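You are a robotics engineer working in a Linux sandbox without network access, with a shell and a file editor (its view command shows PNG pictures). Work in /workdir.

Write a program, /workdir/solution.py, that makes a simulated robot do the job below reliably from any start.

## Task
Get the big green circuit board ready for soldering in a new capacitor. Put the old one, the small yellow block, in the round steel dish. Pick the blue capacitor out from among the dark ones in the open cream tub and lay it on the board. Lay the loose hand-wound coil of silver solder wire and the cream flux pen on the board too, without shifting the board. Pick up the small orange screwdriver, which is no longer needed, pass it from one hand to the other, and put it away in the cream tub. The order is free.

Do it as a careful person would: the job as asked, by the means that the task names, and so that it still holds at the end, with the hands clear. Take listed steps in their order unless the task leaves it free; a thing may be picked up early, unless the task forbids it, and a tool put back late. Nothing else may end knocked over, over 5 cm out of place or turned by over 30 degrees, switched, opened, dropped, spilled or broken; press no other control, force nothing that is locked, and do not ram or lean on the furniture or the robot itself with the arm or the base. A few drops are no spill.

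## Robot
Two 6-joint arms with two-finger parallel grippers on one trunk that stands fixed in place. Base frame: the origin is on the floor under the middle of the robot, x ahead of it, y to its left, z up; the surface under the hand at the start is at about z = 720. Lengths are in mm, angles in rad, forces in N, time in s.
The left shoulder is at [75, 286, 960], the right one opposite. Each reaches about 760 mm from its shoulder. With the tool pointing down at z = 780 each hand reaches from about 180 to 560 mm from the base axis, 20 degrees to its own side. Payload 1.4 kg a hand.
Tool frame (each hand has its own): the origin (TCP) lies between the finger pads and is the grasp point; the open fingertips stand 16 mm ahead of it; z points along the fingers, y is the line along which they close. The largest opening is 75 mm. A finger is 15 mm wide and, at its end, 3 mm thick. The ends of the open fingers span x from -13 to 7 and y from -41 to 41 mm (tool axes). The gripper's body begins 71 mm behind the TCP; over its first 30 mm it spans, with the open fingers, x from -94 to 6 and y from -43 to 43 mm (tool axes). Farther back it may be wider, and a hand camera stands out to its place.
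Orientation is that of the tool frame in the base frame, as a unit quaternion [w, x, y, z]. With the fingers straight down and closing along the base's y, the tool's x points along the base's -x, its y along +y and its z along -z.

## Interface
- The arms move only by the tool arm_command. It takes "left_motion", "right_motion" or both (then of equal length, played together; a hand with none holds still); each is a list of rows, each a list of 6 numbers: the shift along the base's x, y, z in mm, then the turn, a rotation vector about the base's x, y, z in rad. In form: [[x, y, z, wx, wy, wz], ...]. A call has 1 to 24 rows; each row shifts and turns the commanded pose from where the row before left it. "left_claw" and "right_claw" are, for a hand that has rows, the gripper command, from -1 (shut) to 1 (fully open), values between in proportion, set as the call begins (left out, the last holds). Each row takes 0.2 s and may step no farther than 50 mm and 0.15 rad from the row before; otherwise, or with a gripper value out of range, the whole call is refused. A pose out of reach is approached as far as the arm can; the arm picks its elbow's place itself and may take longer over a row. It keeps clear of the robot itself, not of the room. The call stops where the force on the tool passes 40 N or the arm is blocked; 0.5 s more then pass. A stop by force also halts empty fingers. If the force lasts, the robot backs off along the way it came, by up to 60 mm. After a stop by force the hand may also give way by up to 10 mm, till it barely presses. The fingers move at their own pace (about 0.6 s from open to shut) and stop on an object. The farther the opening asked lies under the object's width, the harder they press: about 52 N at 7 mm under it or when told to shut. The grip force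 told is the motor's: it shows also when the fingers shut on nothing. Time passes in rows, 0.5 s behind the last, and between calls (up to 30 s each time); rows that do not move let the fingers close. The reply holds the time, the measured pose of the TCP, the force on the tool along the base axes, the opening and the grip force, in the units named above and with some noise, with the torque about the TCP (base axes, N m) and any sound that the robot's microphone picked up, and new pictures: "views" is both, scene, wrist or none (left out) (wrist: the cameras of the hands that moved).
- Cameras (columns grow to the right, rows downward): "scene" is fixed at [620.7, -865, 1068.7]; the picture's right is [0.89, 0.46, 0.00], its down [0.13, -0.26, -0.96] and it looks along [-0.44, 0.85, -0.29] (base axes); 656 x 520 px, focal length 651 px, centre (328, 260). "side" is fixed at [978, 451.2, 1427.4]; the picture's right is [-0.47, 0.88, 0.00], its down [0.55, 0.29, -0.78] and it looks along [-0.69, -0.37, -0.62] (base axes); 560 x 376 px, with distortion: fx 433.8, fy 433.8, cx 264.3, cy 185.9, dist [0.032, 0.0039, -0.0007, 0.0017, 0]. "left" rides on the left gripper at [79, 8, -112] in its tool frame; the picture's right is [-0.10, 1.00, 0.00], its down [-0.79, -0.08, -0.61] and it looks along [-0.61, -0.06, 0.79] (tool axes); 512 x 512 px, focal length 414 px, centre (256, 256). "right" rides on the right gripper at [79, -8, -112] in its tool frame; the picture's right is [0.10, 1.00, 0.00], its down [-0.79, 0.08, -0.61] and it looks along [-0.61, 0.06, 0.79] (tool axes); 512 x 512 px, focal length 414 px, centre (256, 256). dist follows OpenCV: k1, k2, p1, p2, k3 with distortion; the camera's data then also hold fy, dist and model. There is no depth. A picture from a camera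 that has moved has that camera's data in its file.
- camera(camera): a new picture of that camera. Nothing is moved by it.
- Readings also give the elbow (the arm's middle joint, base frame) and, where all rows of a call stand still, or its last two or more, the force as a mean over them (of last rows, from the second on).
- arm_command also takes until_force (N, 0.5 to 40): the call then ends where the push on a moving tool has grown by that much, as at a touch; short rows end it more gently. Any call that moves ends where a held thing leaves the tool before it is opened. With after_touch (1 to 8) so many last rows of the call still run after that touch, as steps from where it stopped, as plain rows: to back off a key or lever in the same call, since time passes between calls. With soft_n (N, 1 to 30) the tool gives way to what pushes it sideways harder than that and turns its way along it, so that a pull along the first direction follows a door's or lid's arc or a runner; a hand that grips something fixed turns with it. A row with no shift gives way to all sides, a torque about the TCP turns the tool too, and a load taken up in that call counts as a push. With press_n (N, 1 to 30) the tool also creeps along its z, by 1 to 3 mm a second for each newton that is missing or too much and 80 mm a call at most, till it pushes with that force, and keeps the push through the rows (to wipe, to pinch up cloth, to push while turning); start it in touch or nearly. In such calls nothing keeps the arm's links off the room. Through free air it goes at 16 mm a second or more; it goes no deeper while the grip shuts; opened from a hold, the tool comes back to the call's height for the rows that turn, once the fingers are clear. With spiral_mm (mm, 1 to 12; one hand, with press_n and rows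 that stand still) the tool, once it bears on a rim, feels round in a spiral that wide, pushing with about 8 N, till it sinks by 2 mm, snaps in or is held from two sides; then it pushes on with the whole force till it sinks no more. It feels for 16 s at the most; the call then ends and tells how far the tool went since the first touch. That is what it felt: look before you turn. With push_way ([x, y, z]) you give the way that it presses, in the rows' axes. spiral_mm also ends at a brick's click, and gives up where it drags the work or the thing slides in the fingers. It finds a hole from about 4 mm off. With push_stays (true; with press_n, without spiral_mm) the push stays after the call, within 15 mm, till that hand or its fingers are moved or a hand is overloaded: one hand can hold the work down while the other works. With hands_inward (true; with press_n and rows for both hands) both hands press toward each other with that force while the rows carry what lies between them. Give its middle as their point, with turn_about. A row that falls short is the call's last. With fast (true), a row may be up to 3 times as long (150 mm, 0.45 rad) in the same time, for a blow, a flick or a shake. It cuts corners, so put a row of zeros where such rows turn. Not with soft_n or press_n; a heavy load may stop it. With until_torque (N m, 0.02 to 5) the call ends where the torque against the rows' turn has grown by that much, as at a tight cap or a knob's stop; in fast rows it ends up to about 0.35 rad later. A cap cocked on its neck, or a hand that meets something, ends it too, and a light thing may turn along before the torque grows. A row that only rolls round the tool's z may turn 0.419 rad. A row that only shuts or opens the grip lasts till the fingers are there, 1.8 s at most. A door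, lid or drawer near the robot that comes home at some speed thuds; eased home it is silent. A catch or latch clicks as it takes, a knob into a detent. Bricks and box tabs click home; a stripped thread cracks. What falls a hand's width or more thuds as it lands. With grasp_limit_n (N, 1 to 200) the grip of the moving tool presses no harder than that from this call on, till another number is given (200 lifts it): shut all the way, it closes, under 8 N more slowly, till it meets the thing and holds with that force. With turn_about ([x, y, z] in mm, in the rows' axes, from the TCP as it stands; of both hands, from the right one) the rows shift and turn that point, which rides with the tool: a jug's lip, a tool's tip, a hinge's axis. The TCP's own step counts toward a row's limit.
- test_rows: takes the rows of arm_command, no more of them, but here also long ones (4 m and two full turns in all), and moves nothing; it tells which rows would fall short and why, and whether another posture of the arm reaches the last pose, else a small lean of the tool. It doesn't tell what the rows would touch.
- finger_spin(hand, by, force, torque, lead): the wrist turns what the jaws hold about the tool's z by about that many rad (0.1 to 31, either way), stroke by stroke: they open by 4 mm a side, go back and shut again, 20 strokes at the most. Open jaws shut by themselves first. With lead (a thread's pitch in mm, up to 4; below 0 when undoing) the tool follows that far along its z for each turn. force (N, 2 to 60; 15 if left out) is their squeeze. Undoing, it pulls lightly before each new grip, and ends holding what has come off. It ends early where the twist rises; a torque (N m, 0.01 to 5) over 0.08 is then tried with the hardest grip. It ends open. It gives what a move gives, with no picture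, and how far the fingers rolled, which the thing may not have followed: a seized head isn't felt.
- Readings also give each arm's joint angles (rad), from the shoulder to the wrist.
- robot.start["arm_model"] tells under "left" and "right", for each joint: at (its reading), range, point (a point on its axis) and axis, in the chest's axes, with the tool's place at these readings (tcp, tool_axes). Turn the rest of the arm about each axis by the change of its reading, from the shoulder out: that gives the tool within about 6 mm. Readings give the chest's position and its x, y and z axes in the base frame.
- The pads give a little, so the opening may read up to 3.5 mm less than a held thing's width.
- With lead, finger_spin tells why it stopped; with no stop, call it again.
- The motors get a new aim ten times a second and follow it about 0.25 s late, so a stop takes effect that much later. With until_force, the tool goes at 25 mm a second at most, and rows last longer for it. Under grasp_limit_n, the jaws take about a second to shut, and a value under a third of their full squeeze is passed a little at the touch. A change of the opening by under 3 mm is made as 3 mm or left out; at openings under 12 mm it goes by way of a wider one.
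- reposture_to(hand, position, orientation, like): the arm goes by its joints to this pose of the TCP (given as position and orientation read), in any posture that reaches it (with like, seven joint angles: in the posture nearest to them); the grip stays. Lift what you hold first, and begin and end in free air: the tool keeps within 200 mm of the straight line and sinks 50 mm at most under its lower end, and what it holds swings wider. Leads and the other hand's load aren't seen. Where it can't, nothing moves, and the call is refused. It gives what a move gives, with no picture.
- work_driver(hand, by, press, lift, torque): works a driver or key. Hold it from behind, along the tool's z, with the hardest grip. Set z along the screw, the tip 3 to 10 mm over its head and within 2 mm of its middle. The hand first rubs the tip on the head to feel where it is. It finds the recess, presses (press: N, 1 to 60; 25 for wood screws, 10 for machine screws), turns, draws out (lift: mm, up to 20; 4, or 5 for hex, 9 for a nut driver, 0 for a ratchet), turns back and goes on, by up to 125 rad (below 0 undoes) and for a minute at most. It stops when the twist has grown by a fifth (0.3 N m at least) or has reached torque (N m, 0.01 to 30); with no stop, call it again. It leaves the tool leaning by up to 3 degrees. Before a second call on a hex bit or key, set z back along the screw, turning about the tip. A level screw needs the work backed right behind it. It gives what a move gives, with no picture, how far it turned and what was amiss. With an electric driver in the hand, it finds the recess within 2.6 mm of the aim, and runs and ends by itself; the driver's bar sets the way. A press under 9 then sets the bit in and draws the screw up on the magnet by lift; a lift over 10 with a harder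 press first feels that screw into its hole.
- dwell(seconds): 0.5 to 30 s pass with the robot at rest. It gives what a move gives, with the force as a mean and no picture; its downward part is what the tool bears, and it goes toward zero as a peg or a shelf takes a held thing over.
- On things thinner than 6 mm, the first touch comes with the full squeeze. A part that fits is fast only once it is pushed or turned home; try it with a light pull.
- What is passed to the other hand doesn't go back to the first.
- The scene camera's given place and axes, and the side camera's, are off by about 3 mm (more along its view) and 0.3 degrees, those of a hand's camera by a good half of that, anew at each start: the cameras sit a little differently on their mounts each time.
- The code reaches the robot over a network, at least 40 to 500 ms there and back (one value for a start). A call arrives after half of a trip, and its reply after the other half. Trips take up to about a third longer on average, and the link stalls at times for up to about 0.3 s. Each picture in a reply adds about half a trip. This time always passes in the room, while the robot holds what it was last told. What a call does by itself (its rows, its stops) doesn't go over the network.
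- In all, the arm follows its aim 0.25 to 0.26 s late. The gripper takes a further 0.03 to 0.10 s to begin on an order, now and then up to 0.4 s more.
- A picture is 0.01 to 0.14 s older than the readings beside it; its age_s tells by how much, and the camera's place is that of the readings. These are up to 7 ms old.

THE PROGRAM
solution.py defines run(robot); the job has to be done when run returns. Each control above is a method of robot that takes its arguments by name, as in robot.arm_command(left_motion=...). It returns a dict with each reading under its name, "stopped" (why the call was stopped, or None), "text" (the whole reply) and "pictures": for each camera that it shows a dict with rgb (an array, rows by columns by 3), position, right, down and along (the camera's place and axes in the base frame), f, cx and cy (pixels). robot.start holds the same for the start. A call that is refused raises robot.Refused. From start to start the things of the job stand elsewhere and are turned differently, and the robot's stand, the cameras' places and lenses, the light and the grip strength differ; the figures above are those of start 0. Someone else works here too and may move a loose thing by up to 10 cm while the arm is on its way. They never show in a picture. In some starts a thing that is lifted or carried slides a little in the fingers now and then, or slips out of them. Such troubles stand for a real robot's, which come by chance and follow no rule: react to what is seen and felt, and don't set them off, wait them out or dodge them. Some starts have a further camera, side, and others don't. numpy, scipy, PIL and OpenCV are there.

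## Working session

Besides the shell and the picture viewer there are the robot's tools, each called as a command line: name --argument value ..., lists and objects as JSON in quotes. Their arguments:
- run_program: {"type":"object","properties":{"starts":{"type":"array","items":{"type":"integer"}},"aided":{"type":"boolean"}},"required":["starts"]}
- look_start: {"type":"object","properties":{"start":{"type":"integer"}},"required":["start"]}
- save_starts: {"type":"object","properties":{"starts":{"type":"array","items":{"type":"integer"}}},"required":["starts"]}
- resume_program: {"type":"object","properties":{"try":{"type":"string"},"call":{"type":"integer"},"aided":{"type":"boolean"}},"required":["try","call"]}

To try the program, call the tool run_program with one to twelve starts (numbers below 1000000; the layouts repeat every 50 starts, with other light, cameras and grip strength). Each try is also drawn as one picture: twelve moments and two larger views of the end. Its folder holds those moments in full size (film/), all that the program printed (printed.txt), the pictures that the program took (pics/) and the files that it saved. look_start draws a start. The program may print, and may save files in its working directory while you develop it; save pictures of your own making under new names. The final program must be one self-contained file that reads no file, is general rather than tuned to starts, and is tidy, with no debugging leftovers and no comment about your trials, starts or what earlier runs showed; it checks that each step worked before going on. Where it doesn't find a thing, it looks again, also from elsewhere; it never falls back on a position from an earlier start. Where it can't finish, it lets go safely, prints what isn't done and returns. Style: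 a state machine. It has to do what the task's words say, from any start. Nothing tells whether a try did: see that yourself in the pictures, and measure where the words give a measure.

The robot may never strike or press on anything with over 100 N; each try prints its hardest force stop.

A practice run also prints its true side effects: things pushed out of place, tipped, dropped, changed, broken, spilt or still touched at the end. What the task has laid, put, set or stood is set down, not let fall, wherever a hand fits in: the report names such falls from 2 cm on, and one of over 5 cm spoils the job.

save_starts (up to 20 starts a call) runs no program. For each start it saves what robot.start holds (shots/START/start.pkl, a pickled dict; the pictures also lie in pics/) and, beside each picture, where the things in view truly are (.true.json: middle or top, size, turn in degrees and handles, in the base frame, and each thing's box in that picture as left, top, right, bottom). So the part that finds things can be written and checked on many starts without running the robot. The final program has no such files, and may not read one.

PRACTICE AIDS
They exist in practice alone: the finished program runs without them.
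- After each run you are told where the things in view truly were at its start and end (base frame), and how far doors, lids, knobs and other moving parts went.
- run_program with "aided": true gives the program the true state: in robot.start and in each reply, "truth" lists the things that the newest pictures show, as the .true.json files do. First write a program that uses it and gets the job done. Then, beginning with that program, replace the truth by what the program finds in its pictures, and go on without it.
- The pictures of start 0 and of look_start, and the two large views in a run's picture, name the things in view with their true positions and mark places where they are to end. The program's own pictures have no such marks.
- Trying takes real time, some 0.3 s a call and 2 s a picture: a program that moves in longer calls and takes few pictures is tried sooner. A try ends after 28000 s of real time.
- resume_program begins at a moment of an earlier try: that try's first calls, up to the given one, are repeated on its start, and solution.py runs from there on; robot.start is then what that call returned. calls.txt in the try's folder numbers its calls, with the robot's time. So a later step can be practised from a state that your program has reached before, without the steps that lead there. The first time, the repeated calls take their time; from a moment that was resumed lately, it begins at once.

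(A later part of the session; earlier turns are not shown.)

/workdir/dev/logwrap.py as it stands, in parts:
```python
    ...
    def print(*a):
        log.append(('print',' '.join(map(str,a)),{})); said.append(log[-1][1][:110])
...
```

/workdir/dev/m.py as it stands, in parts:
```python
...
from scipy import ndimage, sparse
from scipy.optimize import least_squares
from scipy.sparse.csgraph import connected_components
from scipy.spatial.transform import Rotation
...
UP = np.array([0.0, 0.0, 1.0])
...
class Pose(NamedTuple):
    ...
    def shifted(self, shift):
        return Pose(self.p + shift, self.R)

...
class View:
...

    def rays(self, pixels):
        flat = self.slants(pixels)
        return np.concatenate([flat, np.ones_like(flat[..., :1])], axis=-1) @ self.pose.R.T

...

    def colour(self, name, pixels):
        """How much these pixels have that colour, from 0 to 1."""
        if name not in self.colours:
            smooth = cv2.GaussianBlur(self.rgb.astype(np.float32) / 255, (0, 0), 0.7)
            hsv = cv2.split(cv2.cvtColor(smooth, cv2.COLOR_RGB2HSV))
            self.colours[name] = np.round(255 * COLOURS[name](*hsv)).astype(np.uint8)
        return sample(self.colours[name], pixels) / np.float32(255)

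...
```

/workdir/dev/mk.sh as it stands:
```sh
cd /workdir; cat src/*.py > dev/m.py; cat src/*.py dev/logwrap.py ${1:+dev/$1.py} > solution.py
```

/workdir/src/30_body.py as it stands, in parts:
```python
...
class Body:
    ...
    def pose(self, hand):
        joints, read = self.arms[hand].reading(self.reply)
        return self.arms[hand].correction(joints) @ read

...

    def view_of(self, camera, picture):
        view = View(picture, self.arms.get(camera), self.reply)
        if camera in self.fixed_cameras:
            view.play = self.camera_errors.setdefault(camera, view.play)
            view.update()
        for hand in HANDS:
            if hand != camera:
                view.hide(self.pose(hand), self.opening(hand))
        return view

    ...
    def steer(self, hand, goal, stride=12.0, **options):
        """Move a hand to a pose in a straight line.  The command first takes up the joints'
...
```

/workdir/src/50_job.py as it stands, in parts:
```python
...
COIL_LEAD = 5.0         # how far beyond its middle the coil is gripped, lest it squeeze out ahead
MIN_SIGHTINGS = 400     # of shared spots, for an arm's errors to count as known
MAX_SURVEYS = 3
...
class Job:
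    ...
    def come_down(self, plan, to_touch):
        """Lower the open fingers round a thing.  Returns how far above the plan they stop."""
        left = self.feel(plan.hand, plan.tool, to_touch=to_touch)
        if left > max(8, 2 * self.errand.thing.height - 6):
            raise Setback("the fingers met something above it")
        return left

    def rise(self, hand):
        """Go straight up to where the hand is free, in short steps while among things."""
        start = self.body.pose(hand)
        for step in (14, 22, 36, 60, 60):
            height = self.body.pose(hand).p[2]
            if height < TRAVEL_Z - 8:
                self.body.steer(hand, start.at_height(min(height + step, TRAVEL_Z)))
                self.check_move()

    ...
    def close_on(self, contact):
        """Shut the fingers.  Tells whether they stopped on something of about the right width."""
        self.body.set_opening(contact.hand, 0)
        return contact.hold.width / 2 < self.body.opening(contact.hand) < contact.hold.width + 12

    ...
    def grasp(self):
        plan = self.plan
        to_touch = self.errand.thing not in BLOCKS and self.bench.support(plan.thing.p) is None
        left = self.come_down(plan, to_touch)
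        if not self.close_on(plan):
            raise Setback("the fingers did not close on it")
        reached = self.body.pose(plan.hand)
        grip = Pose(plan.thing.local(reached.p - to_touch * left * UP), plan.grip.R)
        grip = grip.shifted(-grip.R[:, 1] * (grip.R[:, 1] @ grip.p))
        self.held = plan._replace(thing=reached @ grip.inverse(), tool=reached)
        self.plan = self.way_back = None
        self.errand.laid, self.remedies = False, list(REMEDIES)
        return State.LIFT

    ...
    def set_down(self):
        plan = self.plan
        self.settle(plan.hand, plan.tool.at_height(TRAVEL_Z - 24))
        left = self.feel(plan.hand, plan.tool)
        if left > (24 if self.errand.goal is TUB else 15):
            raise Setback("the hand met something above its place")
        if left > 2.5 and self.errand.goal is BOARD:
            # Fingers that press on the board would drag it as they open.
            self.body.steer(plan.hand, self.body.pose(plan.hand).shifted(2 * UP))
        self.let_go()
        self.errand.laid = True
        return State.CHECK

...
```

resume_program --try "022_start117" --call 114

```text
start 117: the program ran to its end; ended at 201 s after 2 calls; force stops 0; side effects: flux pen is still touched; picture: runs/024_start117/film.png
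truly, at the start (base frame, mm): yellow film capacitor middle [402.0, -254.0, 727.0], turned -88.0 degrees; steel dish middle [573.0, -232.0, 744.0], turned 4.0 degrees; blue film capacitor middle [363.0, -137.0, 752.0], turned 136.0 degrees; green circuit board middle [316.0, 248.0, 731.0], turned -4.0 degrees; hand coil of solder middle [543.0, 276.0, 728.0], turned -87.0 degrees; flux pen middle [275.0, -312.0, 728.0], turned -103.0 degrees; orange screwdriver middle [428.0, -382.0, 726.0], turned 83.0 degrees; open parts tub middle [330.0, -109.0, 755.0], turned 95.0 degrees; brown four microfarad capacitor middle [284.0, -150.0, 755.0], turned 168.0 degrees; black one microfarad capacitor middle [280.0, -100.0, 752.0], turned 178.0 degrees; brown five microfarad capacitor middle [285.0, -141.0, 734.0], turned 176.0 degrees; black point-three microfarad capacitor middle [332.0, -140.0, 732.0], turned 98.0 degrees; black two microfarad capacitor middle [276.0, -97.0, 733.0], turned -179.0 degrees; black one-point-five microfarad capacitor middle [346.0, -69.0, 730.0], turned -174.0 degrees; black eight microfarad capacitor middle [373.0, -130.0, 733.0], turned 96.0 degrees; red test probe middle [530.0, -26.0, 731.0], turned -74.0 degrees
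truly, at the end (base frame, mm): yellow film capacitor middle [572.0, -234.0, 735.0], turned -142.0 degrees; steel dish middle [573.0, -232.0, 744.0], turned 4.0 degrees; blue film capacitor middle [307.0, 247.0, 756.0], turned 94.0 degrees; green circuit board middle [316.0, 248.0, 731.0], turned -4.0 degrees; hand coil of solder middle [347.0, 339.0, 759.0], turned -5.0 degrees; flux pen middle [273.0, -312.0, 728.0], turned -103.0 degrees; orange screwdriver middle [428.0, -382.0, 726.0], turned 83.0 degrees; open parts tub middle [330.0, -109.0, 755.0], turned 95.0 degrees; brown four microfarad capacitor middle [284.0, -150.0, 755.0], turned 168.0 degrees; brown five microfarad capacitor middle [285.0, -141.0, 734.0], turned 176.0 degrees; black point-three microfarad capacitor middle [332.0, -140.0, 732.0], turned 98.0 degrees; black eight microfarad capacitor middle [369.0, -136.0, 733.0], turned 97.0 degrees; black one microfarad capacitor middle [280.0, -100.0, 752.0], turned 178.0 degrees; black two microfarad capacitor middle [276.0, -97.0, 733.0], turned -179.0 degrees; black wire offcut middle [523.0, -264.0, 726.0]; black one-point-five microfarad capacitor middle [346.0, -69.0, 730.0], turned -174.0 degrees
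truly, parts that move: long-nose pliers handle turns from 0 (shut) to 32 (open) degrees: -0 at the start, -0 to -0 on the way, -0 at the end; solder pump button slides from 0 (shut) to 3 (open) mm: -0 at the start, -0 to -0 on the way, -0 at the end
at [ 273.6 -313.3  734. ] [-2.8, -1.0, 15.5] 36.6 None
eased [ 273.6 -313.2  734.1] [-1.3, -1.9, 11.0] 36.6 None
closed [ 273.1 -313.4  734.1] [-1.9, -0.1, 11.3] 10.4 None
```

```bash
cd /workdir; python - <<'E'
def sub(f,a,b):
    s=open(f).read(); assert s.count(a)==1,(f,a,s.count(a)); open(f,'w').write(s.replace(a,b))
sub('src/30_body.py','''    def view_of(self, camera, picture):''','''    def upward_force(self, hand):
        return self.reply[f"{hand}_wrist_force"][2]

    def view_of(self, camera, picture):''')
sub('src/50_job.py','''    def rise(self, hand):''','''    def ease_off(self, hand):
        """Take the push off the fingers, lest they drag on what they touch as they open or shut."""
        self.body.steer(hand, self.body.pose(hand).shifted(2 * UP))

    def rise(self, hand):''')
sub('src/50_job.py','''            # Fingers that press on the board would drag it as they open.
            self.body.steer(plan.hand, self.body.pose(plan.hand).shifted(2 * UP))
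''','''            self.ease_off(plan.hand)
''')
sub('src/50_job.py','''        left = self.come_down(plan, to_touch)
        if not self.close_on(plan):''','''        left = self.come_down(plan, to_touch)
        if self.body.upward_force(plan.hand) > LIGHT_TOUCH:
            self.ease_off(plan.hand)
        if not self.close_on(plan):''')
sub('src/50_job.py','''MIN_SIGHTINGS = 400''','''LIGHT_TOUCH = 9.0       # N, with which the fingers may bear on the table as they shut
MIN_SIGHTINGS = 400''')
E
sh dev/mk.sh; awk 'length>100' src/*.py; python -c "import sys; sys.path.insert(0,'dev'); import m"
```

```text
(no output)
```

run_program --starts '[119,120,121,122,123,124,125,126,127,128]' --aided true

```text
start 119: the program ran to its end; ended at 400 s after 194 calls; force stops 0; side effects: none; picture: runs/025_start119/film.png
truly, at the start (base frame, mm): yellow film capacitor middle [412.0, -291.0, 727.0], turned -101.0 degrees; steel dish middle [549.0, -186.0, 744.0], turned 117.0 degrees; blue film capacitor middle [390.0, -38.0, 752.0], turned -158.0 degrees; green circuit board middle [328.0, 285.0, 731.0], turned 179.0 degrees; hand coil of solder middle [533.0, 420.0, 728.0], turned 111.0 degrees; flux pen middle [285.0, -264.0, 728.0], turned -98.0 degrees; orange screwdriver middle [366.0, -427.0, 726.0], turned -98.0 degrees; open parts tub middle [351.0, -56.0, 755.0], turned 161.0 degrees; black one microfarad capacitor middle [322.0, -98.0, 752.0], turned -116.0 degrees; brown four microfarad capacitor middle [369.0, -115.0, 755.0], turned -126.0 degrees; black two microfarad capacitor middle [318.0, -100.0, 733.0], turned -113.0 degrees; brown five microfarad capacitor middle [361.0, -110.0, 734.0], turned -118.0 degrees;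 black point-three microfarad capacitor middle [380.0, -67.0, 732.0], turned 164.0 degrees; black one-point-five microfarad capacitor middle [321.0, -25.0, 730.0], turned -108.0 degrees; black eight microfarad capacitor middle [388.0, -26.0, 733.0], turned 162.0 degrees; black wire offcut middle [523.0, -214.0, 726.0]
truly, at the end (base frame, mm): yellow film capacitor middle [550.0, -187.0, 735.0], turned -148.0 degrees; steel dish middle [549.0, -186.0, 744.0], turned 117.0 degrees; blue film capacitor middle [327.0, 306.0, 754.0], turned 102.0 degrees; green circuit board middle [328.0, 285.0, 731.0], turned 179.0 degrees; hand coil of solder middle [338.0, 400.0, 742.0], turned 67.0 degrees; flux pen middle [340.0, 181.0, 762.0], turned -93.0 degrees; orange screwdriver middle [330.0, -54.0, 740.0], turned -126.0 degrees; open parts tub middle [351.0, -56.0, 755.0], turned 161.0 degrees; forty-seven ohm resistor middle [550.0, 543.0, 725.0], turned -82.0 degrees; rusty flat file middle [615.0, -394.0, 726.0], turned 164.0 degrees; green nine-volt battery middle [620.0, 548.0, 728.0], turned -100.0 degrees; board brush middle [609.0, 615.0, 728.0], turned 2.0 degrees; copper wire coil middle [646.0, 386.0, 775.0], turned -72.0 degrees; red screwdriver middle [713.0, -368.0, 736.0], turned -6.0 degrees; black wire offcut middle [523.0, -214.0, 726.0]; brown four microfarad capacitor middle [369.0, -115.0, 755.0], turned -126.0 degrees
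truly, parts that move: long-nose pliers handle turns from 0 (shut) to 32 (open) degrees: -0 at the start, -0 to -0 on the way, -0 at the end; wire strippers handle turns from 0 (shut) to 32 (open) degrees: -0 at the start, -0 to -0 on the way, -0 at the end; solder pump button slides from 0 (shut) to 3 (open) mm: -0 at the start, -0 to -0 on the way, -0 at the end
268 MB 0 []

start 120: the program ran to its end; ended at 413 s after 199 calls; force stops 0; side effects: none; picture: runs/025_start120/film.png
truly, at the start (base frame, mm): yellow film capacitor middle [394.0, -340.0, 727.0], turned 57.0 degrees; steel dish middle [507.0, -252.0, 744.0], turned -75.0 degrees; blue film capacitor middle [288.0, -87.0, 752.0], turned 85.0 degrees; green circuit board middle [263.0, 325.0, 731.0], turned -175.0 degrees; hand coil of solder middle [501.0, 241.0, 728.0], turned -95.0 degrees; flux pen middle [309.0, -281.0, 728.0], turned 100.0 degrees; orange screwdriver middle [380.0, -427.0, 726.0], turned -39.0 degrees; open parts tub middle [289.0, -43.0, 755.0], turned 45.0 degrees; black one microfarad capacitor middle [264.0, 1.0, 752.0], turned 127.0 degrees; brown four microfarad capacitor middle [228.0, -33.0, 755.0], turned 117.0 degrees; black two microfarad capacitor middle [264.0, 6.0, 733.0], turned 130.0 degrees; brown five microfarad capacitor middle [236.0, -29.0, 734.0], turned 125.0 degrees; black one-point-five microfarad capacitor middle [330.0, -30.0, 730.0], turned 135.0 degrees; black point-three microfarad capacitor middle [267.0, -64.0, 732.0], turned 47.0 degrees; black eight microfarad capacitor middle [300.0, -90.0, 733.0], turned 45.0 degrees; red test probe middle [480.0, -26.0, 731.0], turned -74.0 degrees
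truly, at the end (base frame, mm): yellow film capacitor middle [504.0, -250.0, 735.0], turned -21.0 degrees; steel dish middle [507.0, -252.0, 744.0], turned -75.0 degrees; blue film capacitor middle [263.0, 327.0, 756.0], turned -92.0 degrees; green circuit board middle [263.0, 325.0, 731.0], turned -175.0 degrees; hand coil of solder middle [280.0, 410.0, 744.0], turned -1.0 degrees; flux pen middle [270.0, 224.0, 763.0], turned 88.0 degrees; orange screwdriver middle [330.0, -1.0, 729.0], turned -36.0 degrees; open parts tub middle [289.0, -43.0, 755.0], turned 45.0 degrees; forty-seven ohm resistor middle [500.0, 493.0, 725.0], turned -82.0 degrees; rusty flat file middle [565.0, -444.0, 726.0], turned 164.0 degrees; green nine-volt battery middle [570.0, 498.0, 728.0], turned -100.0 degrees; board brush middle [559.0, 565.0, 728.0], turned 2.0 degrees; red screwdriver middle [663.0, -418.0, 736.0], turned -6.0 degrees; black wire offcut middle [473.0, -264.0, 726.0]; copper wire coil middle [596.0, 336.0, 775.0], turned -72.0 degrees; grey wire offcut middle [616.0, -551.0, 725.0]
truly, parts that move: long-nose pliers handle turns from 0 (shut) to 32 (open) degrees: -0 at the start, -0 to -0 on the way, -0 at the end; wire strippers handle turns from 0 (shut) to 32 (open) degrees: -0 at the start, -0 to -0 on the way, -0 at the end; solder pump button slides from 0 (shut) to 3 (open) mm: -0 at the start, -0 to -0 on the way, -0 at the end; crocodile clip jaw turns from 0 (shut) to 24 (open) degrees: -0 at the start, -0 to -0 on the way, -0 at the end; solder pump plunger slides from 0 (shut) to 32 (open) mm: -0 at the start, -0 to -0 on the way, -0 at the end
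270 MB 0 []

start 121: the program ran to its end; ended at 384 s after 191 calls; force stops 0; side effects: none; picture: runs/025_start121/film.png
truly, at the start (base frame, mm): yellow film capacitor middle [411.0, -413.0, 727.0], turned -11.0 degrees; steel dish middle [512.0, -221.0, 745.0], turned -33.0 degrees; blue film capacitor middle [292.0, -117.0, 752.0], turned 37.0 degrees; green circuit board middle [331.0, 207.0, 731.0], turned -177.0 degrees; hand coil of solder middle [512.0, 256.0, 728.0], turned 89.0 degrees; flux pen middle [315.0, -270.0, 728.0], turned -53.0 degrees; orange screwdriver middle [216.0, -363.0, 726.0], turned -96.0 degrees; open parts tub middle [325.0, -89.0, 755.0], turned -3.0 degrees; brown four microfarad capacitor middle [292.0, -37.0, 755.0], turned 69.0 degrees; black one microfarad capacitor middle [341.0, -41.0, 752.0], turned 79.0 degrees; brown five microfarad capacitor middle [300.0, -40.0, 734.0], turned 77.0 degrees; black two microfarad capacitor middle [345.0, -38.0, 733.0], turned 82.0 degrees; black point-three microfarad capacitor middle [294.0, -87.0, 732.0], turned -1.0 degrees; black eight microfarad capacitor middle [298.0, -128.0, 733.0], turned -3.0 degrees; black one-point-five microfarad capacitor middle [362.0, -110.0, 730.0], turned 87.0 degrees; red test probe middle [480.0, -26.0, 731.0], turned -74.0 degrees
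truly, at the end (base frame, mm): yellow film capacitor middle [510.0, -222.0, 735.0], turned 44.0 degrees; steel dish middle [512.0, -221.0, 744.0], turned -33.0 degrees; blue film capacitor middle [332.0, 233.0, 754.0], turned 91.0 degrees; green circuit board middle [331.0, 207.0, 731.0], turned -177.0 degrees; hand coil of solder middle [351.0, 315.0, 742.0], turned 16.0 degrees; flux pen middle [336.0, 125.0, 761.0], turned 76.0 degrees; orange screwdriver middle [346.0, -85.0, 740.0], turned 81.0 degrees; open parts tub middle [325.0, -89.0, 755.0], turned -3.0 degrees; forty-seven ohm resistor middle [500.0, 493.0, 725.0], turned -82.0 degrees; rusty flat file middle [565.0, -444.0, 726.0], turned 164.0 degrees; green nine-volt battery middle [570.0, 498.0, 728.0], turned -100.0 degrees; board brush middle [559.0, 565.0, 728.0], turned 2.0 degrees; red screwdriver middle [663.0, -418.0, 736.0], turned -6.0 degrees; black wire offcut middle [473.0, -264.0, 726.0]; copper wire coil middle [596.0, 336.0, 775.0], turned -72.0 degrees; grey wire offcut middle [616.0, -551.0, 725.0]
truly, parts that move: long-nose pliers handle turns from 0 (shut) to 32 (open) degrees: -0 at the start, -0 to -0 on the way, -0 at the end; wire strippers handle turns from 0 (shut) to 32 (open) degrees: -0 at the start, -0 to -0 on the way, -0 at the end; solder pump button slides from 0 (shut) to 3 (open) mm: -0 at the start, -0 to -0 on the way, -0 at the end; crocodile clip jaw turns from 0 (shut) to 24 (open) degrees: -0 at the start, -0 to -0 on the way, -0 at the end
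271 MB 0 []

start 122: the program ran to its end; ended at 400 s after 194 calls; force stops 0; side effects: none; picture: runs/025_start122/film.png
truly, at the start (base frame, mm): yellow film capacitor middle [420.0, -169.0, 727.0], turned -15.0 degrees; steel dish middle [614.0, -104.0, 747.0], turned -77.0 degrees; blue film capacitor middle [362.0, 5.0, 752.0], turned -48.0 degrees; green circuit board middle [374.0, 289.0, 731.0], turned 6.0 degrees; hand coil of solder middle [595.0, 438.0, 728.0], turned 114.0 degrees; flux pen middle [330.0, -304.0, 728.0], turned 126.0 degrees; orange screwdriver middle [450.0, -377.0, 726.0], turned 150.0 degrees; open parts tub middle [393.0, -25.0, 755.0], turned -88.0 degrees; black one-point-five microfarad capacitor middle [375.0, -64.0, 730.0], turned 2.0 degrees; black eight microfarad capacitor middle [351.0, -1.0, 733.0], turned -88.0 degrees; black one microfarad capacitor middle [443.0, -37.0, 752.0], turned -6.0 degrees; brown four microfarad capacitor middle [442.0, 13.0, 755.0], turned -16.0 degrees; black point-three microfarad capacitor middle [393.0, 6.0, 732.0], turned -86.0 degrees; black two microfarad capacitor middle [446.0, -41.0, 733.0], turned -3.0 degrees; brown five microfarad capacitor middle [439.0, 4.0, 734.0], turned -8.0 degrees; black wire offcut middle [573.0, -164.0, 726.0]
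truly, at the end (base frame, mm): yellow film capacitor middle [615.0, -105.0, 737.0], turned -46.0 degrees; steel dish middle [614.0, -104.0, 747.0], turned -77.0 degrees; blue film capacitor middle [373.0, 289.0, 756.0], turned -99.0 degrees; green circuit board middle [374.0, 289.0, 731.0], turned 6.0 degrees; hand coil of solder middle [340.0, 367.0, 756.0], turned -165.0 degrees; flux pen middle [385.0, 182.0, 747.0], turned -114.0 degrees; orange screwdriver middle [389.0, -88.0, 729.0], turned -180.0 degrees; open parts tub middle [393.0, -28.0, 755.0], turned -88.0 degrees; forty-seven ohm resistor middle [600.0, 593.0, 725.0], turned -82.0 degrees; copper wire coil middle [696.0, 436.0, 775.0], turned -72.0 degrees
truly, parts that move: solder pump button slides from 0 (shut) to 3 (open) mm: -0 at the start, -0 to -0 on the way, -0 at the end; long-nose pliers handle turns from 0 (shut) to 32 (open) degrees: -0 at the start, -0 to -0 on the way, -0 at the end; wire strippers handle turns from 0 (shut) to 32 (open) degrees: -0 at the start, -0 to -0 on the way, -0 at the end; crocodile clip jaw turns from 0 (shut) to 24 (open) degrees: -0 at the start, -0 to -0 on the way, -0 at the end
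271 MB 0 []

start 123: the program ran to its end; ended at 403 s after 198 calls; force stops 0; side effects: none; picture: runs/025_start123/film.png
truly, at the start (base frame, mm): yellow film capacitor middle [383.0, -205.0, 727.0], turned -157.0 degrees; steel dish middle [518.0, -169.0, 745.0], turned 91.0 degrees; blue film capacitor middle [351.0, -80.0, 752.0], turned 143.0 degrees; green circuit board middle [263.0, 332.0, 731.0], turned 177.0 degrees; hand coil of solder middle [484.0, 344.0, 728.0], turned -55.0 degrees; flux pen middle [362.0, -274.0, 728.0], turned -171.0 degrees; orange screwdriver middle [302.0, -364.0, 726.0], turned 137.0 degrees; open parts tub middle [315.0, -56.0, 755.0], turned 102.0 degrees; brown four microfarad capacitor middle [274.0, -102.0, 755.0], turned 175.0 degrees; black one microfarad capacitor middle [264.0, -53.0, 752.0], turned -175.0 degrees; brown five microfarad capacitor middle [274.0, -93.0, 734.0], turned -177.0 degrees; black point-three microfarad capacitor middle [321.0, -86.0, 732.0], turned 105.0 degrees; black eight microfarad capacitor middle [360.0, -72.0, 733.0], turned 103.0 degrees; black two microfarad capacitor middle [260.0, -50.0, 733.0], turned -172.0 degrees; black one-point-five microfarad capacitor middle [326.0, -14.0, 730.0], turned -167.0 degrees; red test probe middle [480.0, 24.0, 731.0], turned -74.0 degrees
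truly, at the end (base frame, mm): yellow film capacitor middle [517.0, -167.0, 736.0], turned -124.0 degrees; steel dish middle [518.0, -169.0, 745.0], turned 91.0 degrees; blue film capacitor middle [264.0, 360.0, 754.0], turned -77.0 degrees; green circuit board middle [263.0, 332.0, 731.0], turned 177.0 degrees; hand coil of solder middle [284.0, 448.0, 742.0], turned 48.0 degrees; flux pen middle [272.0, 250.0, 760.0], turned -107.0 degrees; orange screwdriver middle [302.0, -37.0, 740.0], turned 178.0 degrees; open parts tub middle [315.0, -56.0, 755.0], turned 102.0 degrees; forty-seven ohm resistor middle [500.0, 543.0, 725.0], turned -82.0 degrees; green nine-volt battery middle [570.0, 548.0, 728.0], turned -100.0 degrees; rusty flat file middle [565.0, -394.0, 726.0], turned 164.0 degrees; board brush middle [559.0, 615.0, 728.0], turned 2.0 degrees; copper wire coil middle [596.0, 386.0, 775.0], turned -72.0 degrees; red screwdriver middle [663.0, -368.0, 736.0], turned -6.0 degrees; grey cable hank middle [598.0, 364.0, 749.0], turned -73.0 degrees; grey wire coil middle [602.0, 338.0, 775.0], turned -63.0 degrees
truly, parts that move: long-nose pliers handle turns from 0 (shut) to 32 (open) degrees: -0 at the start, -0 to -0 on the way, -0 at the end; wire strippers handle turns from 0 (shut) to 32 (open) degrees: -0 at the start, -0 to -0 on the way, -0 at the end; solder pump button slides from 0 (shut) to 3 (open) mm: -0 at the start, -0 to -0 on the way, -0 at the end; solder pump plunger slides from 0 (shut) to 32 (open) mm: -0 at the start, -0 to -0 on the way, -0 at the end
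267 MB 0 []

start 124: the program ran to its end; ended at 341 s after 194 calls; force stops 0; side effects: none; picture: runs/025_start124/film.png
truly, at the start (base frame, mm): yellow film capacitor middle [481.0, -309.0, 727.0], turned -95.0 degrees; steel dish middle [614.0, -204.0, 747.0], turned -77.0 degrees; blue film capacitor middle [310.0, -168.0, 752.0], turned 38.0 degrees; green circuit board middle [417.0, 176.0, 731.0], turned 11.0 degrees; hand coil of solder middle [605.0, 308.0, 728.0], turned -92.0 degrees; flux pen middle [339.0, -345.0, 728.0], turned 173.0 degrees; orange screwdriver middle [528.0, -339.0, 726.0], turned 84.0 degrees; open parts tub middle [343.0, -139.0, 755.0], turned -3.0 degrees; brown four microfarad capacitor middle [309.0, -88.0, 755.0], turned 70.0 degrees; black one microfarad capacitor middle [359.0, -90.0, 752.0], turned 80.0 degrees; brown five microfarad capacitor middle [318.0, -91.0, 734.0], turned 78.0 degrees; black two microfarad capacitor middle [362.0, -87.0, 733.0], turned 83.0 degrees; black point-three microfarad capacitor middle [312.0, -137.0, 732.0], turned 0.0 degrees; black eight microfarad capacitor middle [316.0, -179.0, 733.0], turned -2.0 degrees; black one-point-five microfarad capacitor middle [381.0, -160.0, 730.0], turned 88.0 degrees; red test probe middle [580.0, -26.0, 731.0], turned -74.0 degrees
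truly, at the end (base frame, mm): yellow film capacitor middle [622.0, -204.0, 737.0], turned -82.0 degrees; steel dish middle [614.0, -204.0, 747.0], turned -77.0 degrees; blue film capacitor middle [411.0, 194.0, 757.0], turned 94.0 degrees; green circuit board middle [417.0, 176.0, 731.0], turned 11.0 degrees; hand coil of solder middle [376.0, 263.0, 757.0], turned -176.0 degrees; flux pen middle [430.0, 86.0, 748.0], turned -85.0 degrees; orange screwdriver middle [362.0, -142.0, 739.0], turned 76.0 degrees; open parts tub middle [343.0, -139.0, 755.0], turned -3.0 degrees; forty-seven ohm resistor middle [600.0, 493.0, 725.0], turned -82.0 degrees; black eight microfarad capacitor middle [306.0, -170.0, 733.0], turned -4.0 degrees; black one-point-five microfarad capacitor middle [381.0, -160.0, 730.0], turned 88.0 degrees; black point-three microfarad capacitor middle [312.0, -137.0, 732.0], turned 0.0 degrees; black wire offcut middle [573.0, -264.0, 726.0]; board brush middle [659.0, 565.0, 728.0], turned 2.0 degrees; rusty flat file middle [665.0, -444.0, 726.0], turned 164.0 degrees; brown four microfarad capacitor middle [309.0, -88.0, 755.0], turned 70.0 degrees
truly, parts that move: long-nose pliers handle turns from 0 (shut) to 32 (open) degrees: -0 at the start, -0 to -0 on the way, -0 at the end; solder pump plunger slides from 0 (shut) to 32 (open) mm: -0 at the start, -0 to -0 on the way, -0 at the end; solder pump button slides from 0 (shut) to 3 (open) mm: -0 at the start, -0 to -0 on the way, -0 at the end; crocodile clip jaw turns from 0 (shut) to 24 (open) degrees: -0 at the start, -0 to -0 on the way, -0 at the end
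271 MB 0 []

start 125: the program ran to its end; ended at 479 s after 215 calls; force stops 0; side effects: none; picture: runs/025_start125/film.png
truly, at the start (base frame, mm): yellow film capacitor middle [429.0, -209.0, 727.0], turned -19.0 degrees; steel dish middle [570.0, -172.0, 745.0], turned 91.0 degrees; blue film capacitor middle [416.0, -13.0, 752.0], turned -145.0 degrees; green circuit board middle [343.0, 362.0, 731.0], turned 10.0 degrees; hand coil of solder middle [543.0, 382.0, 728.0], turned -99.0 degrees; flux pen middle [333.0, -267.0, 728.0], turned -77.0 degrees; orange screwdriver middle [436.0, -341.0, 726.0], turned -45.0 degrees; open parts tub middle [382.0, -40.0, 755.0], turned 174.0 degrees; black one microfarad capacitor middle [364.0, -88.0, 752.0], turned -103.0 degrees; brown four microfarad capacitor middle [413.0, -93.0, 755.0], turned -113.0 degrees; black two microfarad capacitor middle [360.0, -91.0, 733.0], turned -100.0 degrees; brown five microfarad capacitor middle [405.0, -90.0, 734.0], turned -105.0 degrees; black one-point-five microfarad capacitor middle [346.0, -17.0, 730.0], turned -95.0 degrees; black point-three microfarad capacitor middle [413.0, -44.0, 732.0], turned 177.0 degrees; black eight microfarad capacitor middle [411.0, -2.0, 733.0], turned 175.0 degrees; black wire offcut middle [523.0, -214.0, 726.0]
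truly, at the end (base frame, mm): yellow film capacitor middle [569.0, -172.0, 735.0], turned 52.0 degrees; steel dish middle [570.0, -172.0, 744.0], turned 91.0 degrees; blue film capacitor middle [339.0, 373.0, 757.0], turned -90.0 degrees; green circuit board middle [343.0, 363.0, 731.0], turned 11.0 degrees; hand coil of solder middle [353.0, 445.0, 758.0], turned -8.0 degrees; flux pen middle [331.0, 254.0, 746.0], turned -106.0 degrees; orange screwdriver middle [361.0, -42.0, 729.0], turned -114.0 degrees; open parts tub middle [382.0, -40.0, 755.0], turned 174.0 degrees; forty-seven ohm resistor middle [550.0, 543.0, 725.0], turned -82.0 degrees; rusty flat file middle [615.0, -394.0, 726.0], turned 164.0 degrees; green nine-volt battery middle [620.0, 548.0, 728.0], turned -100.0 degrees; board brush middle [609.0, 615.0, 728.0], turned 2.0 degrees; copper wire coil middle [646.0, 386.0, 775.0], turned -72.0 degrees; red screwdriver middle [713.0, -368.0, 736.0], turned -6.0 degrees; black wire offcut middle [523.0, -214.0, 726.0]; grey cable hank middle [648.0, 364.0, 749.0], turned -73.0 degrees
truly, parts that move: wire strippers handle turns from 0 (shut) to 32 (open) degrees: -0 at the start, -0 to -0 on the way, -0 at the end; long-nose pliers handle turns from 0 (shut) to 32 (open) degrees: -0 at the start, -0 to -0 on the way, -0 at the end; solder pump button slides from 0 (shut) to 3 (open) mm: -0 at the start, -0 to -0 on the way, -0 at the end
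329 MB 0 []

start 126: the program ran to its end; ended at 403 s after 208 calls; force stops 0; side effects: none; picture: runs/025_start126/film.png
truly, at the start (base frame, mm): yellow film capacitor middle [477.0, -305.0, 727.0], turned 29.0 degrees; steel dish middle [566.0, -190.0, 744.0], turned 78.0 degrees; blue film capacitor middle [271.0, -137.0, 752.0], turned 46.0 degrees; green circuit board middle [330.0, 310.0, 731.0], turned 167.0 degrees; hand coil of solder middle [553.0, 333.0, 728.0], turned -99.0 degrees; flux pen middle [298.0, -274.0, 728.0], turned 149.0 degrees; orange screwdriver middle [340.0, -410.0, 726.0], turned -160.0 degrees; open parts tub middle [299.0, -104.0, 755.0], turned 5.0 degrees; black eight microfarad capacitor middle [278.0, -147.0, 733.0], turned 6.0 degrees; black one-point-five microfarad capacitor middle [339.0, -119.0, 730.0], turned 96.0 degrees; black point-three microfarad capacitor middle [268.0, -106.0, 732.0], turned 8.0 degrees; black one microfarad capacitor middle [308.0, -54.0, 752.0], turned 88.0 degrees; brown four microfarad capacitor middle [258.0, -58.0, 755.0], turned 78.0 degrees; brown five microfarad capacitor middle [267.0, -59.0, 734.0], turned 86.0 degrees; black two microfarad capacitor middle [311.0, -50.0, 733.0], turned 91.0 degrees; black wire offcut middle [523.0, -214.0, 726.0]
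truly, at the end (base frame, mm): yellow film capacitor middle [563.0, -193.0, 735.0], turned 61.0 degrees; steel dish middle [566.0, -190.0, 744.0], turned 79.0 degrees; blue film capacitor middle [336.0, 329.0, 754.0], turned -121.0 degrees; green circuit board middle [330.0, 310.0, 731.0], turned 167.0 degrees; hand coil of solder middle [330.0, 390.0, 746.0], turned -146.0 degrees; flux pen middle [308.0, 228.0, 761.0], turned -122.0 degrees; orange screwdriver middle [319.0, -99.0, 740.0], turned 88.0 degrees; open parts tub middle [299.0, -104.0, 755.0], turned 5.0 degrees; forty-seven ohm resistor middle [550.0, 543.0, 725.0], turned -82.0 degrees; green nine-volt battery middle [620.0, 548.0, 728.0], turned -100.0 degrees; rusty flat file middle [615.0, -394.0, 726.0], turned 164.0 degrees; board brush middle [609.0, 615.0, 728.0], turned 2.0 degrees; copper wire coil middle [646.0, 386.0, 775.0], turned -72.0 degrees; black eight microfarad capacitor middle [272.0, -145.0, 733.0], turned 2.0 degrees; red screwdriver middle [713.0, -368.0, 736.0], turned -6.0 degrees; black wire offcut middle [523.0, -214.0, 726.0]
truly, parts that move: long-nose pliers handle turns from 0 (shut) to 32 (open) degrees: -0 at the start, -0 to -0 on the way, -0 at the end; wire strippers handle turns from 0 (shut) to 32 (open) degrees: -0 at the start, -0 to -0 on the way, -0 at the end; crocodile clip jaw turns from 0 (shut) to 24 (open) degrees: -0 at the start, -0 to -0 on the way, -0 at the end; solder pump button slides from 0 (shut) to 3 (open) mm: -0 at the start, -0 to -0 on the way, -0 at the end
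268 MB 0 []

start 127: the program ran to its end; ended at 356 s after 199 calls; force stops 0; side effects: none; picture: runs/025_start127/film.png
truly, at the start (base frame, mm): yellow film capacitor middle [398.0, -227.0, 727.0], turned -104.0 degrees; steel dish middle [568.0, -188.0, 744.0], turned 8.0 degrees; blue film capacitor middle [310.0, -56.0, 752.0], turned -56.0 degrees; green circuit board middle [342.0, 227.0, 731.0], turned -16.0 degrees; hand coil of solder middle [541.0, 304.0, 728.0], turned -90.0 degrees; flux pen middle [283.0, -249.0, 728.0], turned 141.0 degrees; orange screwdriver middle [261.0, -396.0, 726.0], turned 123.0 degrees; open parts tub middle [336.0, -91.0, 755.0], turned -97.0 degrees; black one microfarad capacitor middle [384.0, -110.0, 752.0], turned -14.0 degrees; black one-point-five microfarad capacitor middle [313.0, -127.0, 730.0], turned -6.0 degrees; black two microfarad capacitor middle [386.0, -114.0, 733.0], turned -11.0 degrees; brown four microfarad capacitor middle [390.0, -61.0, 755.0], turned -24.0 degrees; brown five microfarad capacitor middle [386.0, -69.0, 734.0], turned -16.0 degrees; black point-three microfarad capacitor middle [340.0, -60.0, 732.0], turned -94.0 degrees; black eight microfarad capacitor middle [298.0, -61.0, 733.0], turned -96.0 degrees; black wire offcut middle [523.0, -214.0, 726.0]
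truly, at the end (base frame, mm): yellow film capacitor middle [569.0, -191.0, 735.0], turned 179.0 degrees; steel dish middle [568.0, -188.0, 744.0], turned 8.0 degrees; blue film capacitor middle [338.0, 223.0, 756.0], turned -122.0 degrees; green circuit board middle [342.0, 227.0, 731.0], turned -16.0 degrees; hand coil of solder middle [381.0, 293.0, 757.0], turned -46.0 degrees; flux pen middle [308.0, 123.0, 746.0], turned -136.0 degrees; orange screwdriver middle [339.0, -114.0, 738.0], turned 143.0 degrees; open parts tub middle [336.0, -91.0, 755.0], turned -96.0 degrees; forty-seven ohm resistor middle [550.0, 543.0, 725.0], turned -82.0 degrees; rusty flat file middle [615.0, -394.0, 726.0], turned 164.0 degrees; green nine-volt battery middle [620.0, 548.0, 728.0], turned -100.0 degrees; red screwdriver middle [713.0, -368.0, 736.0], turned -6.0 degrees; board brush middle [609.0, 615.0, 728.0], turned 2.0 degrees; copper wire coil middle [646.0, 386.0, 775.0], turned -72.0 degrees; black wire offcut middle [523.0, -214.0, 726.0]; black one-point-five microfarad capacitor middle [313.0, -132.0, 730.0], turned -6.0 degrees
truly, parts that move: long-nose pliers handle turns from 0 (shut) to 32 (open) degrees: -0 at the start, -0 to -0 on the way, -0 at the end; wire strippers handle turns from 0 (shut) to 32 (open) degrees: -0 at the start, -0 to -0 on the way, -0 at the end; solder pump button slides from 0 (shut) to 3 (open) mm: -0 at the start, -0 to -0 on the way, -0 at the end
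268 MB 0 []

start 128: the program ran to its end; ended at 393 s after 215 calls; force stops 0; side effects: none; picture: runs/025_start128/film.png
truly, at the start (base frame, mm): yellow film capacitor middle [458.0, -225.0, 727.0], turned 23.0 degrees; steel dish middle [553.0, -142.0, 744.0], turned -88.0 degrees; blue film capacitor middle [340.0, 1.0, 752.0], turned -49.0 degrees; green circuit board middle [327.0, 286.0, 731.0], turned -11.0 degrees; hand coil of solder middle [539.0, 438.0, 728.0], turned 108.0 degrees; flux pen middle [322.0, -227.0, 728.0], turned 59.0 degrees; orange screwdriver middle [405.0, -415.0, 726.0], turned 1.0 degrees; open parts tub middle [370.0, -30.0, 755.0], turned -90.0 degrees; brown four microfarad capacitor middle [420.0, 6.0, 755.0], turned -17.0 degrees; black eight microfarad capacitor middle [329.0, -5.0, 733.0], turned -89.0 degrees; black point-three microfarad capacitor middle [371.0, 1.0, 732.0], turned -87.0 degrees; brown five microfarad capacitor middle [417.0, -3.0, 734.0], turned -9.0 degrees; black one microfarad capacitor middle [419.0, -44.0, 752.0], turned -7.0 degrees; black one-point-five microfarad capacitor middle [351.0, -69.0, 730.0], turned 1.0 degrees; black two microfarad capacitor middle [423.0, -47.0, 733.0], turned -4.0 degrees; red test probe middle [530.0, 74.0, 731.0], turned -74.0 degrees
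truly, at the end (base frame, mm): yellow film capacitor middle [553.0, -144.0, 735.0], turned 51.0 degrees; steel dish middle [553.0, -142.0, 744.0], turned -88.0 degrees; blue film capacitor middle [324.0, 302.0, 757.0], turned -35.0 degrees; green circuit board middle [327.0, 286.0, 731.0], turned -11.0 degrees; hand coil of solder middle [315.0, 378.0, 757.0], turned 158.0 degrees; flux pen middle [330.0, 192.0, 749.0], turned 41.0 degrees; orange screwdriver middle [381.0, -51.0, 741.0], turned -8.0 degrees; open parts tub middle [370.0, -30.0, 755.0], turned -90.0 degrees; forty-seven ohm resistor middle [550.0, 593.0, 725.0], turned -82.0 degrees; copper wire coil middle [646.0, 436.0, 775.0], turned -72.0 degrees; green nine-volt battery middle [620.0, 598.0, 728.0], turned -100.0 degrees; rusty flat file middle [615.0, -344.0, 726.0], turned 164.0 degrees; grey wire coil middle [652.0, 388.0, 775.0], turned -63.0 degrees; grey cable hank middle [648.0, 414.0, 749.0], turned -73.0 degrees; board brush middle [609.0, 665.0, 728.0], turned 2.0 degrees; grey wire offcut middle [666.0, -451.0, 725.0]
truly, parts that move: long-nose pliers handle turns from 0 (shut) to 32 (open) degrees: -0 at the start, -0 to -0 on the way, -0 at the end; wire strippers handle turns from 0 (shut) to 32 (open) degrees: -0 at the start, -0 to -0 on the way, -0 at the end; solder pump button slides from 0 (shut) to 3 (open) mm: -0 at the start, -0 to -0 on the way, -0 at the end
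325 MB 0 []
```

```bash
cd /workdir; cat src/*.py > solution.py; python - <<'E'
import ast,re,collections
s=open('solution.py').read(); t=ast.parse(s)
names=collections.Counter(re.findall(r'[A-Za-z_]\w*',s))
defs=set()
for n in ast.walk(t):
    if isinstance(n,(ast.FunctionDef,ast.ClassDef)): defs.add(n.name)
    if isinstance(n,ast.Name) and isinstance(n.ctx,ast.Store): defs.add(n.id)
    if isinstance(n,ast.Attribute) and isinstance(n.ctx,ast.Store): defs.add(n.attr)
    if isinstance(n,ast.alias): defs.add(n.asname or n.name)
    if isinstance(n,ast.arg): defs.add(n.arg)
print('used once:',sorted(d for d in defs if names[d]<2))
for f in ast.walk(t):
    if isinstance(f,ast.FunctionDef):
        st={n.id for n in ast.walk(f) if isinstance(n,ast.Name) and isinstance(n.ctx,ast.Store)}|{a.arg for a in f.args.args}
        ld={n.id for n in ast.walk(f) if isinstance(n,ast.Name) and isinstance(n.ctx,ast.Load)}
        if st-ld-{'_','self'}: print(f.name,st-ld-{'_','self'})
E
grep -n -i -E "truth|open\(|pickle|debug|trial|earlier run|start [0-9]|TODO|imwrite|print\(" solution.py; awk 'length>100' solution.py; tail -c 120 solution.py; wc -l solution.py; cp solution.py dev/final_candidate.py
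```

```text
used once: ['__matmul__', 'choose', 'finish', 'least_squares', 'let_down', 'lift', 'on_level', 'put_aside', 'recover', 'review', 'sound', 'survey']
1505:                print(f"{self.errand.thing.name if self.errand else 'bench'}: {setback}")
1808:                print(f"Not done: laying the {errand.thing.name} down at the {errand.goal.name}.")
 the {errand.goal.name}.")
        self.travel(PARKED)
        return State.DONE


def run(robot):
    Job(robot).run()
1814 solution.py
```

```bash
cd /workdir; grep -n "rays\|on_level\|least_squares" src/*.py; python - <<'E'
import re
f='src/10_core.py'; s=open(f).read()
s=s.replace("from scipy.optimize import least_squares\n","")
a=s.index("    def rays(self, pixels):"); b=s.index("    def colour(self, name, pixels):")
s=s[:a]+s[b:]
open(f,'w').write(s)
E
grep -n "rays\|on_level\|least_squares" src/*.py; cat src/*.py > solution.py; cp solution.py dev/m.py; cp solution.py dev/final_candidate.py; python - <<'E'
import ast,re,collections,builtins
s=open('/workdir/solution.py').read(); t=ast.parse(s)
code=collections.Counter()
for n in ast.walk(t):
    if isinstance(n,ast.Name) and isinstance(n.ctx,ast.Load): code[n.id]+=1
    if isinstance(n,ast.Attribute) and isinstance(n.ctx,ast.Load): code[n.attr]+=1
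defs=set()
for n in ast.walk(t):
    if isinstance(n,(ast.FunctionDef,ast.ClassDef)): defs.add(n.name)
    if isinstance(n,ast.Name) and isinstance(n.ctx,ast.Store): defs.add(n.id)
    if isinstance(n,ast.Attribute) and isinstance(n.ctx,ast.Store): defs.add(n.attr)
    if isinstance(n,ast.alias): defs.add(n.asname or n.name)
    if isinstance(n,ast.arg): defs.add(n.arg)
print('never loaded:',sorted(d for d in defs if not code[d]))
print('undefined:',sorted({n.id for n in ast.walk(t) if isinstance(n,ast.Name)}-defs-set(dir(builtins))))
exec(compile(s,'s','exec'),{'__name__':'builtins'})
E
```

```text
src/10_core.py:19:from scipy.optimize import least_squares
src/10_core.py:294:        return np.stack(np.broadcast_arrays(self.x0 + row * self.step,
src/10_core.py:362:    def rays(self, pixels):
src/10_core.py:366:    def on_level(self, pixels, z):
src/10_core.py:367:        """Where the rays through these pixels come down to the height z."""
src/10_core.py:368:        rays = self.rays(pixels)
src/10_core.py:369:        return self.pose.p + rays * (z - self.pose.p[2]) / np.minimum(rays[..., 2:], -1e-3)
src/10_core.py:293:        return np.stack(np.broadcast_arrays(self.x0 + row * self.step,
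never loaded: ['_', '__init__', '__matmul__', 'aim', 'carry', 'check', 'choose', 'find', 'finish', 'let_down', 'lift', 'put_aside', 'recover', 'review', 'sound', 'survey']
undefined: ['setback']
```

run_program --starts '[129,133]'

```text
start 129: the program ran to its end; ended at 858 s after 468 calls; force stops 0; side effects: none; picture: runs/026_start129/film.png
truly, at the start (base frame, mm): yellow film capacitor middle [469.0, -316.0, 727.0], turned 55.0 degrees; steel dish middle [537.0, -206.0, 744.0], turned 89.0 degrees; blue film capacitor middle [340.0, -49.0, 752.0], turned -49.0 degrees; green circuit board middle [336.0, 234.0, 731.0], turned 15.0 degrees; hand coil of solder middle [536.0, 289.0, 728.0], turned -92.0 degrees; flux pen middle [270.0, -336.0, 728.0], turned -147.0 degrees; orange screwdriver middle [425.0, -386.0, 726.0], turned 2.0 degrees; open parts tub middle [370.0, -80.0, 755.0], turned -90.0 degrees; black eight microfarad capacitor middle [329.0, -55.0, 733.0], turned -89.0 degrees; black point-three microfarad capacitor middle [371.0, -49.0, 732.0], turned -87.0 degrees; brown four microfarad capacitor middle [420.0, -44.0, 755.0], turned -17.0 degrees; brown five microfarad capacitor middle [417.0, -53.0, 734.0], turned -9.0 degrees; black one microfarad capacitor middle [419.0, -94.0, 752.0], turned -7.0 degrees; black one-point-five microfarad capacitor middle [351.0, -119.0, 730.0], turned 1.0 degrees; black two microfarad capacitor middle [423.0, -97.0, 733.0], turned -4.0 degrees; red test probe middle [530.0, 24.0, 731.0], turned -74.0 degrees
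truly, at the end (base frame, mm): yellow film capacitor middle [534.0, -203.0, 735.0], turned 75.0 degrees; steel dish middle [537.0, -206.0, 744.0], turned 89.0 degrees; blue film capacitor middle [315.0, 222.0, 755.0], turned -121.0 degrees; green circuit board middle [336.0, 234.0, 731.0], turned 15.0 degrees; hand coil of solder middle [288.0, 318.0, 757.0], turned -170.0 degrees; flux pen middle [370.0, 147.0, 748.0], turned 118.0 degrees; orange screwdriver middle [380.0, -103.0, 740.0], turned -8.0 degrees; open parts tub middle [370.0, -80.0, 755.0], turned -90.0 degrees; forty-seven ohm resistor middle [550.0, 543.0, 725.0], turned -82.0 degrees; green nine-volt battery middle [620.0, 548.0, 728.0], turned -100.0 degrees; rusty flat file middle [615.0, -394.0, 726.0], turned 164.0 degrees; board brush middle [609.0, 615.0, 728.0], turned 2.0 degrees; copper wire coil middle [646.0, 386.0, 775.0], turned -72.0 degrees; red screwdriver middle [713.0, -368.0, 736.0], turned -6.0 degrees; black wire offcut middle [523.0, -214.0, 726.0]; grey cable hank middle [648.0, 364.0, 749.0], turned -73.0 degrees
truly, parts that move: long-nose pliers handle turns from 0 (shut) to 32 (open) degrees: -0 at the start, -0 to -0 on the way, -0 at the end; wire strippers handle turns from 0 (shut) to 32 (open) degrees: -0 at the start, -0 to -0 on the way, -0 at the end
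yellow capacitor: it is not seen where it was laid
yellow capacitor: the yellow capacitor is not in sight
yellow capacitor: the yellow capacitor is not in sight
yellow capacitor: the yellow capacitor is not in sight
yellow capacitor: the yellow capacitor is not in sight
yellow capacitor: the yellow capacitor is not in sight
yellow capacitor: the yellow capacitor is not in sight
yellow capacitor: the yellow capacitor is not in sight
yellow capacitor: the yellow capacitor is not in sight
Not done: laying the yellow capacitor down at the steel dish.

start 133: the program ran to its end; ended at 1372 s after 676 calls; force stops 0; side effects: none; picture: runs/026_start133/film.png
truly, at the start (base frame, mm): yellow film capacitor middle [353.0, -161.0, 727.0], turned -167.0 degrees; steel dish middle [564.0, -104.0, 747.0], turned -77.0 degrees; blue film capacitor middle [369.0, 26.0, 752.0], turned -117.0 degrees; green circuit board middle [300.0, 298.0, 731.0], turned 176.0 degrees; hand coil of solder middle [532.0, 427.0, 728.0], turned 62.0 degrees; flux pen middle [292.0, -255.0, 728.0], turned -146.0 degrees; orange screwdriver middle [310.0, -340.0, 726.0], turned 7.0 degrees; open parts tub middle [352.0, -14.0, 755.0], turned -157.0 degrees; black one microfarad capacitor middle [359.0, -65.0, 752.0], turned -75.0 degrees; brown four microfarad capacitor middle [405.0, -46.0, 755.0], turned -85.0 degrees; black two microfarad capacitor middle [356.0, -69.0, 733.0], turned -72.0 degrees; black eight microfarad capacitor middle [360.0, 33.0, 733.0], turned -157.0 degrees; brown five microfarad capacitor middle [395.0, -47.0, 734.0], turned -77.0 degrees; black one-point-five microfarad capacitor middle [309.0, -11.0, 730.0], turned -67.0 degrees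; black point-three microfarad capacitor middle [381.0, -3.0, 732.0], turned -155.0 degrees; black wire offcut middle [523.0, -164.0, 726.0]
truly, at the end (base frame, mm): yellow film capacitor middle [568.0, -106.0, 737.0], turned 92.0 degrees; steel dish middle [564.0, -104.0, 747.0], turned -77.0 degrees; blue film capacitor middle [302.0, 321.0, 754.0], turned 111.0 degrees; green circuit board middle [300.0, 298.0, 731.0], turned 176.0 degrees; hand coil of solder middle [332.0, 397.0, 743.0], turned 6.0 degrees; flux pen middle [292.0, -255.0, 728.0], turned -146.0 degrees; orange screwdriver middle [334.0, -27.0, 729.0], turned -84.0 degrees; open parts tub middle [352.0, -14.0, 755.0], turned -157.0 degrees; forty-seven ohm resistor middle [550.0, 593.0, 725.0], turned -82.0 degrees; copper wire coil middle [646.0, 436.0, 775.0], turned -72.0 degrees; green nine-volt battery middle [620.0, 598.0, 728.0], turned -100.0 degrees; grey wire coil middle [652.0, 388.0, 775.0], turned -63.0 degrees; rusty flat file middle [615.0, -344.0, 726.0], turned 164.0 degrees; grey cable hank middle [648.0, 414.0, 749.0], turned -73.0 degrees; board brush middle [609.0, 665.0, 728.0], turned 2.0 degrees; red screwdriver middle [713.0, -318.0, 736.0], turned -6.0 degrees
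truly, parts that move: long-nose pliers handle turns from 0 (shut) to 32 (open) degrees: -0 at the start, -0 to -0 on the way, -0 at the end; wire strippers handle turns from 0 (shut) to 32 (open) degrees: -0 at the start, -0 to -0 on the way, -0 at the end; solder pump button slides from 0 (shut) to 3 (open) mm: -0 at the start, -0 to -0 on the way, -0 at the end
yellow capacitor: it is not seen where it was laid
yellow capacitor: the yellow capacitor is not in sight
yellow capacitor: the yellow capacitor is not in sight
yellow capacitor: the yellow capacitor is not in sight
yellow capacitor: the yellow capacitor is not in sight
yellow capacitor: the yellow capacitor is not in sight
yellow capacitor: the yellow capacitor is not in sight
yellow capacitor: the yellow capacitor is not in sight
yellow capacitor: the yellow capacitor is not in sight
flux pen: the flux pen is not in sight
flux pen: the flux pen is not in sight
flux pen: the flux pen is not in sight
flux pen: the flux pen is not in sight
flux pen: the flux pen is not in sight
flux pen: the flux pen is not in sight
flux pen: the flux pen is not in sight
flux pen: the flux pen is not in sight
flux pen: the flux pen is not in sight
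Not done: laying the yellow capacitor down at the steel dish.
Not done: laying the flux pen down at the circuit board.
```

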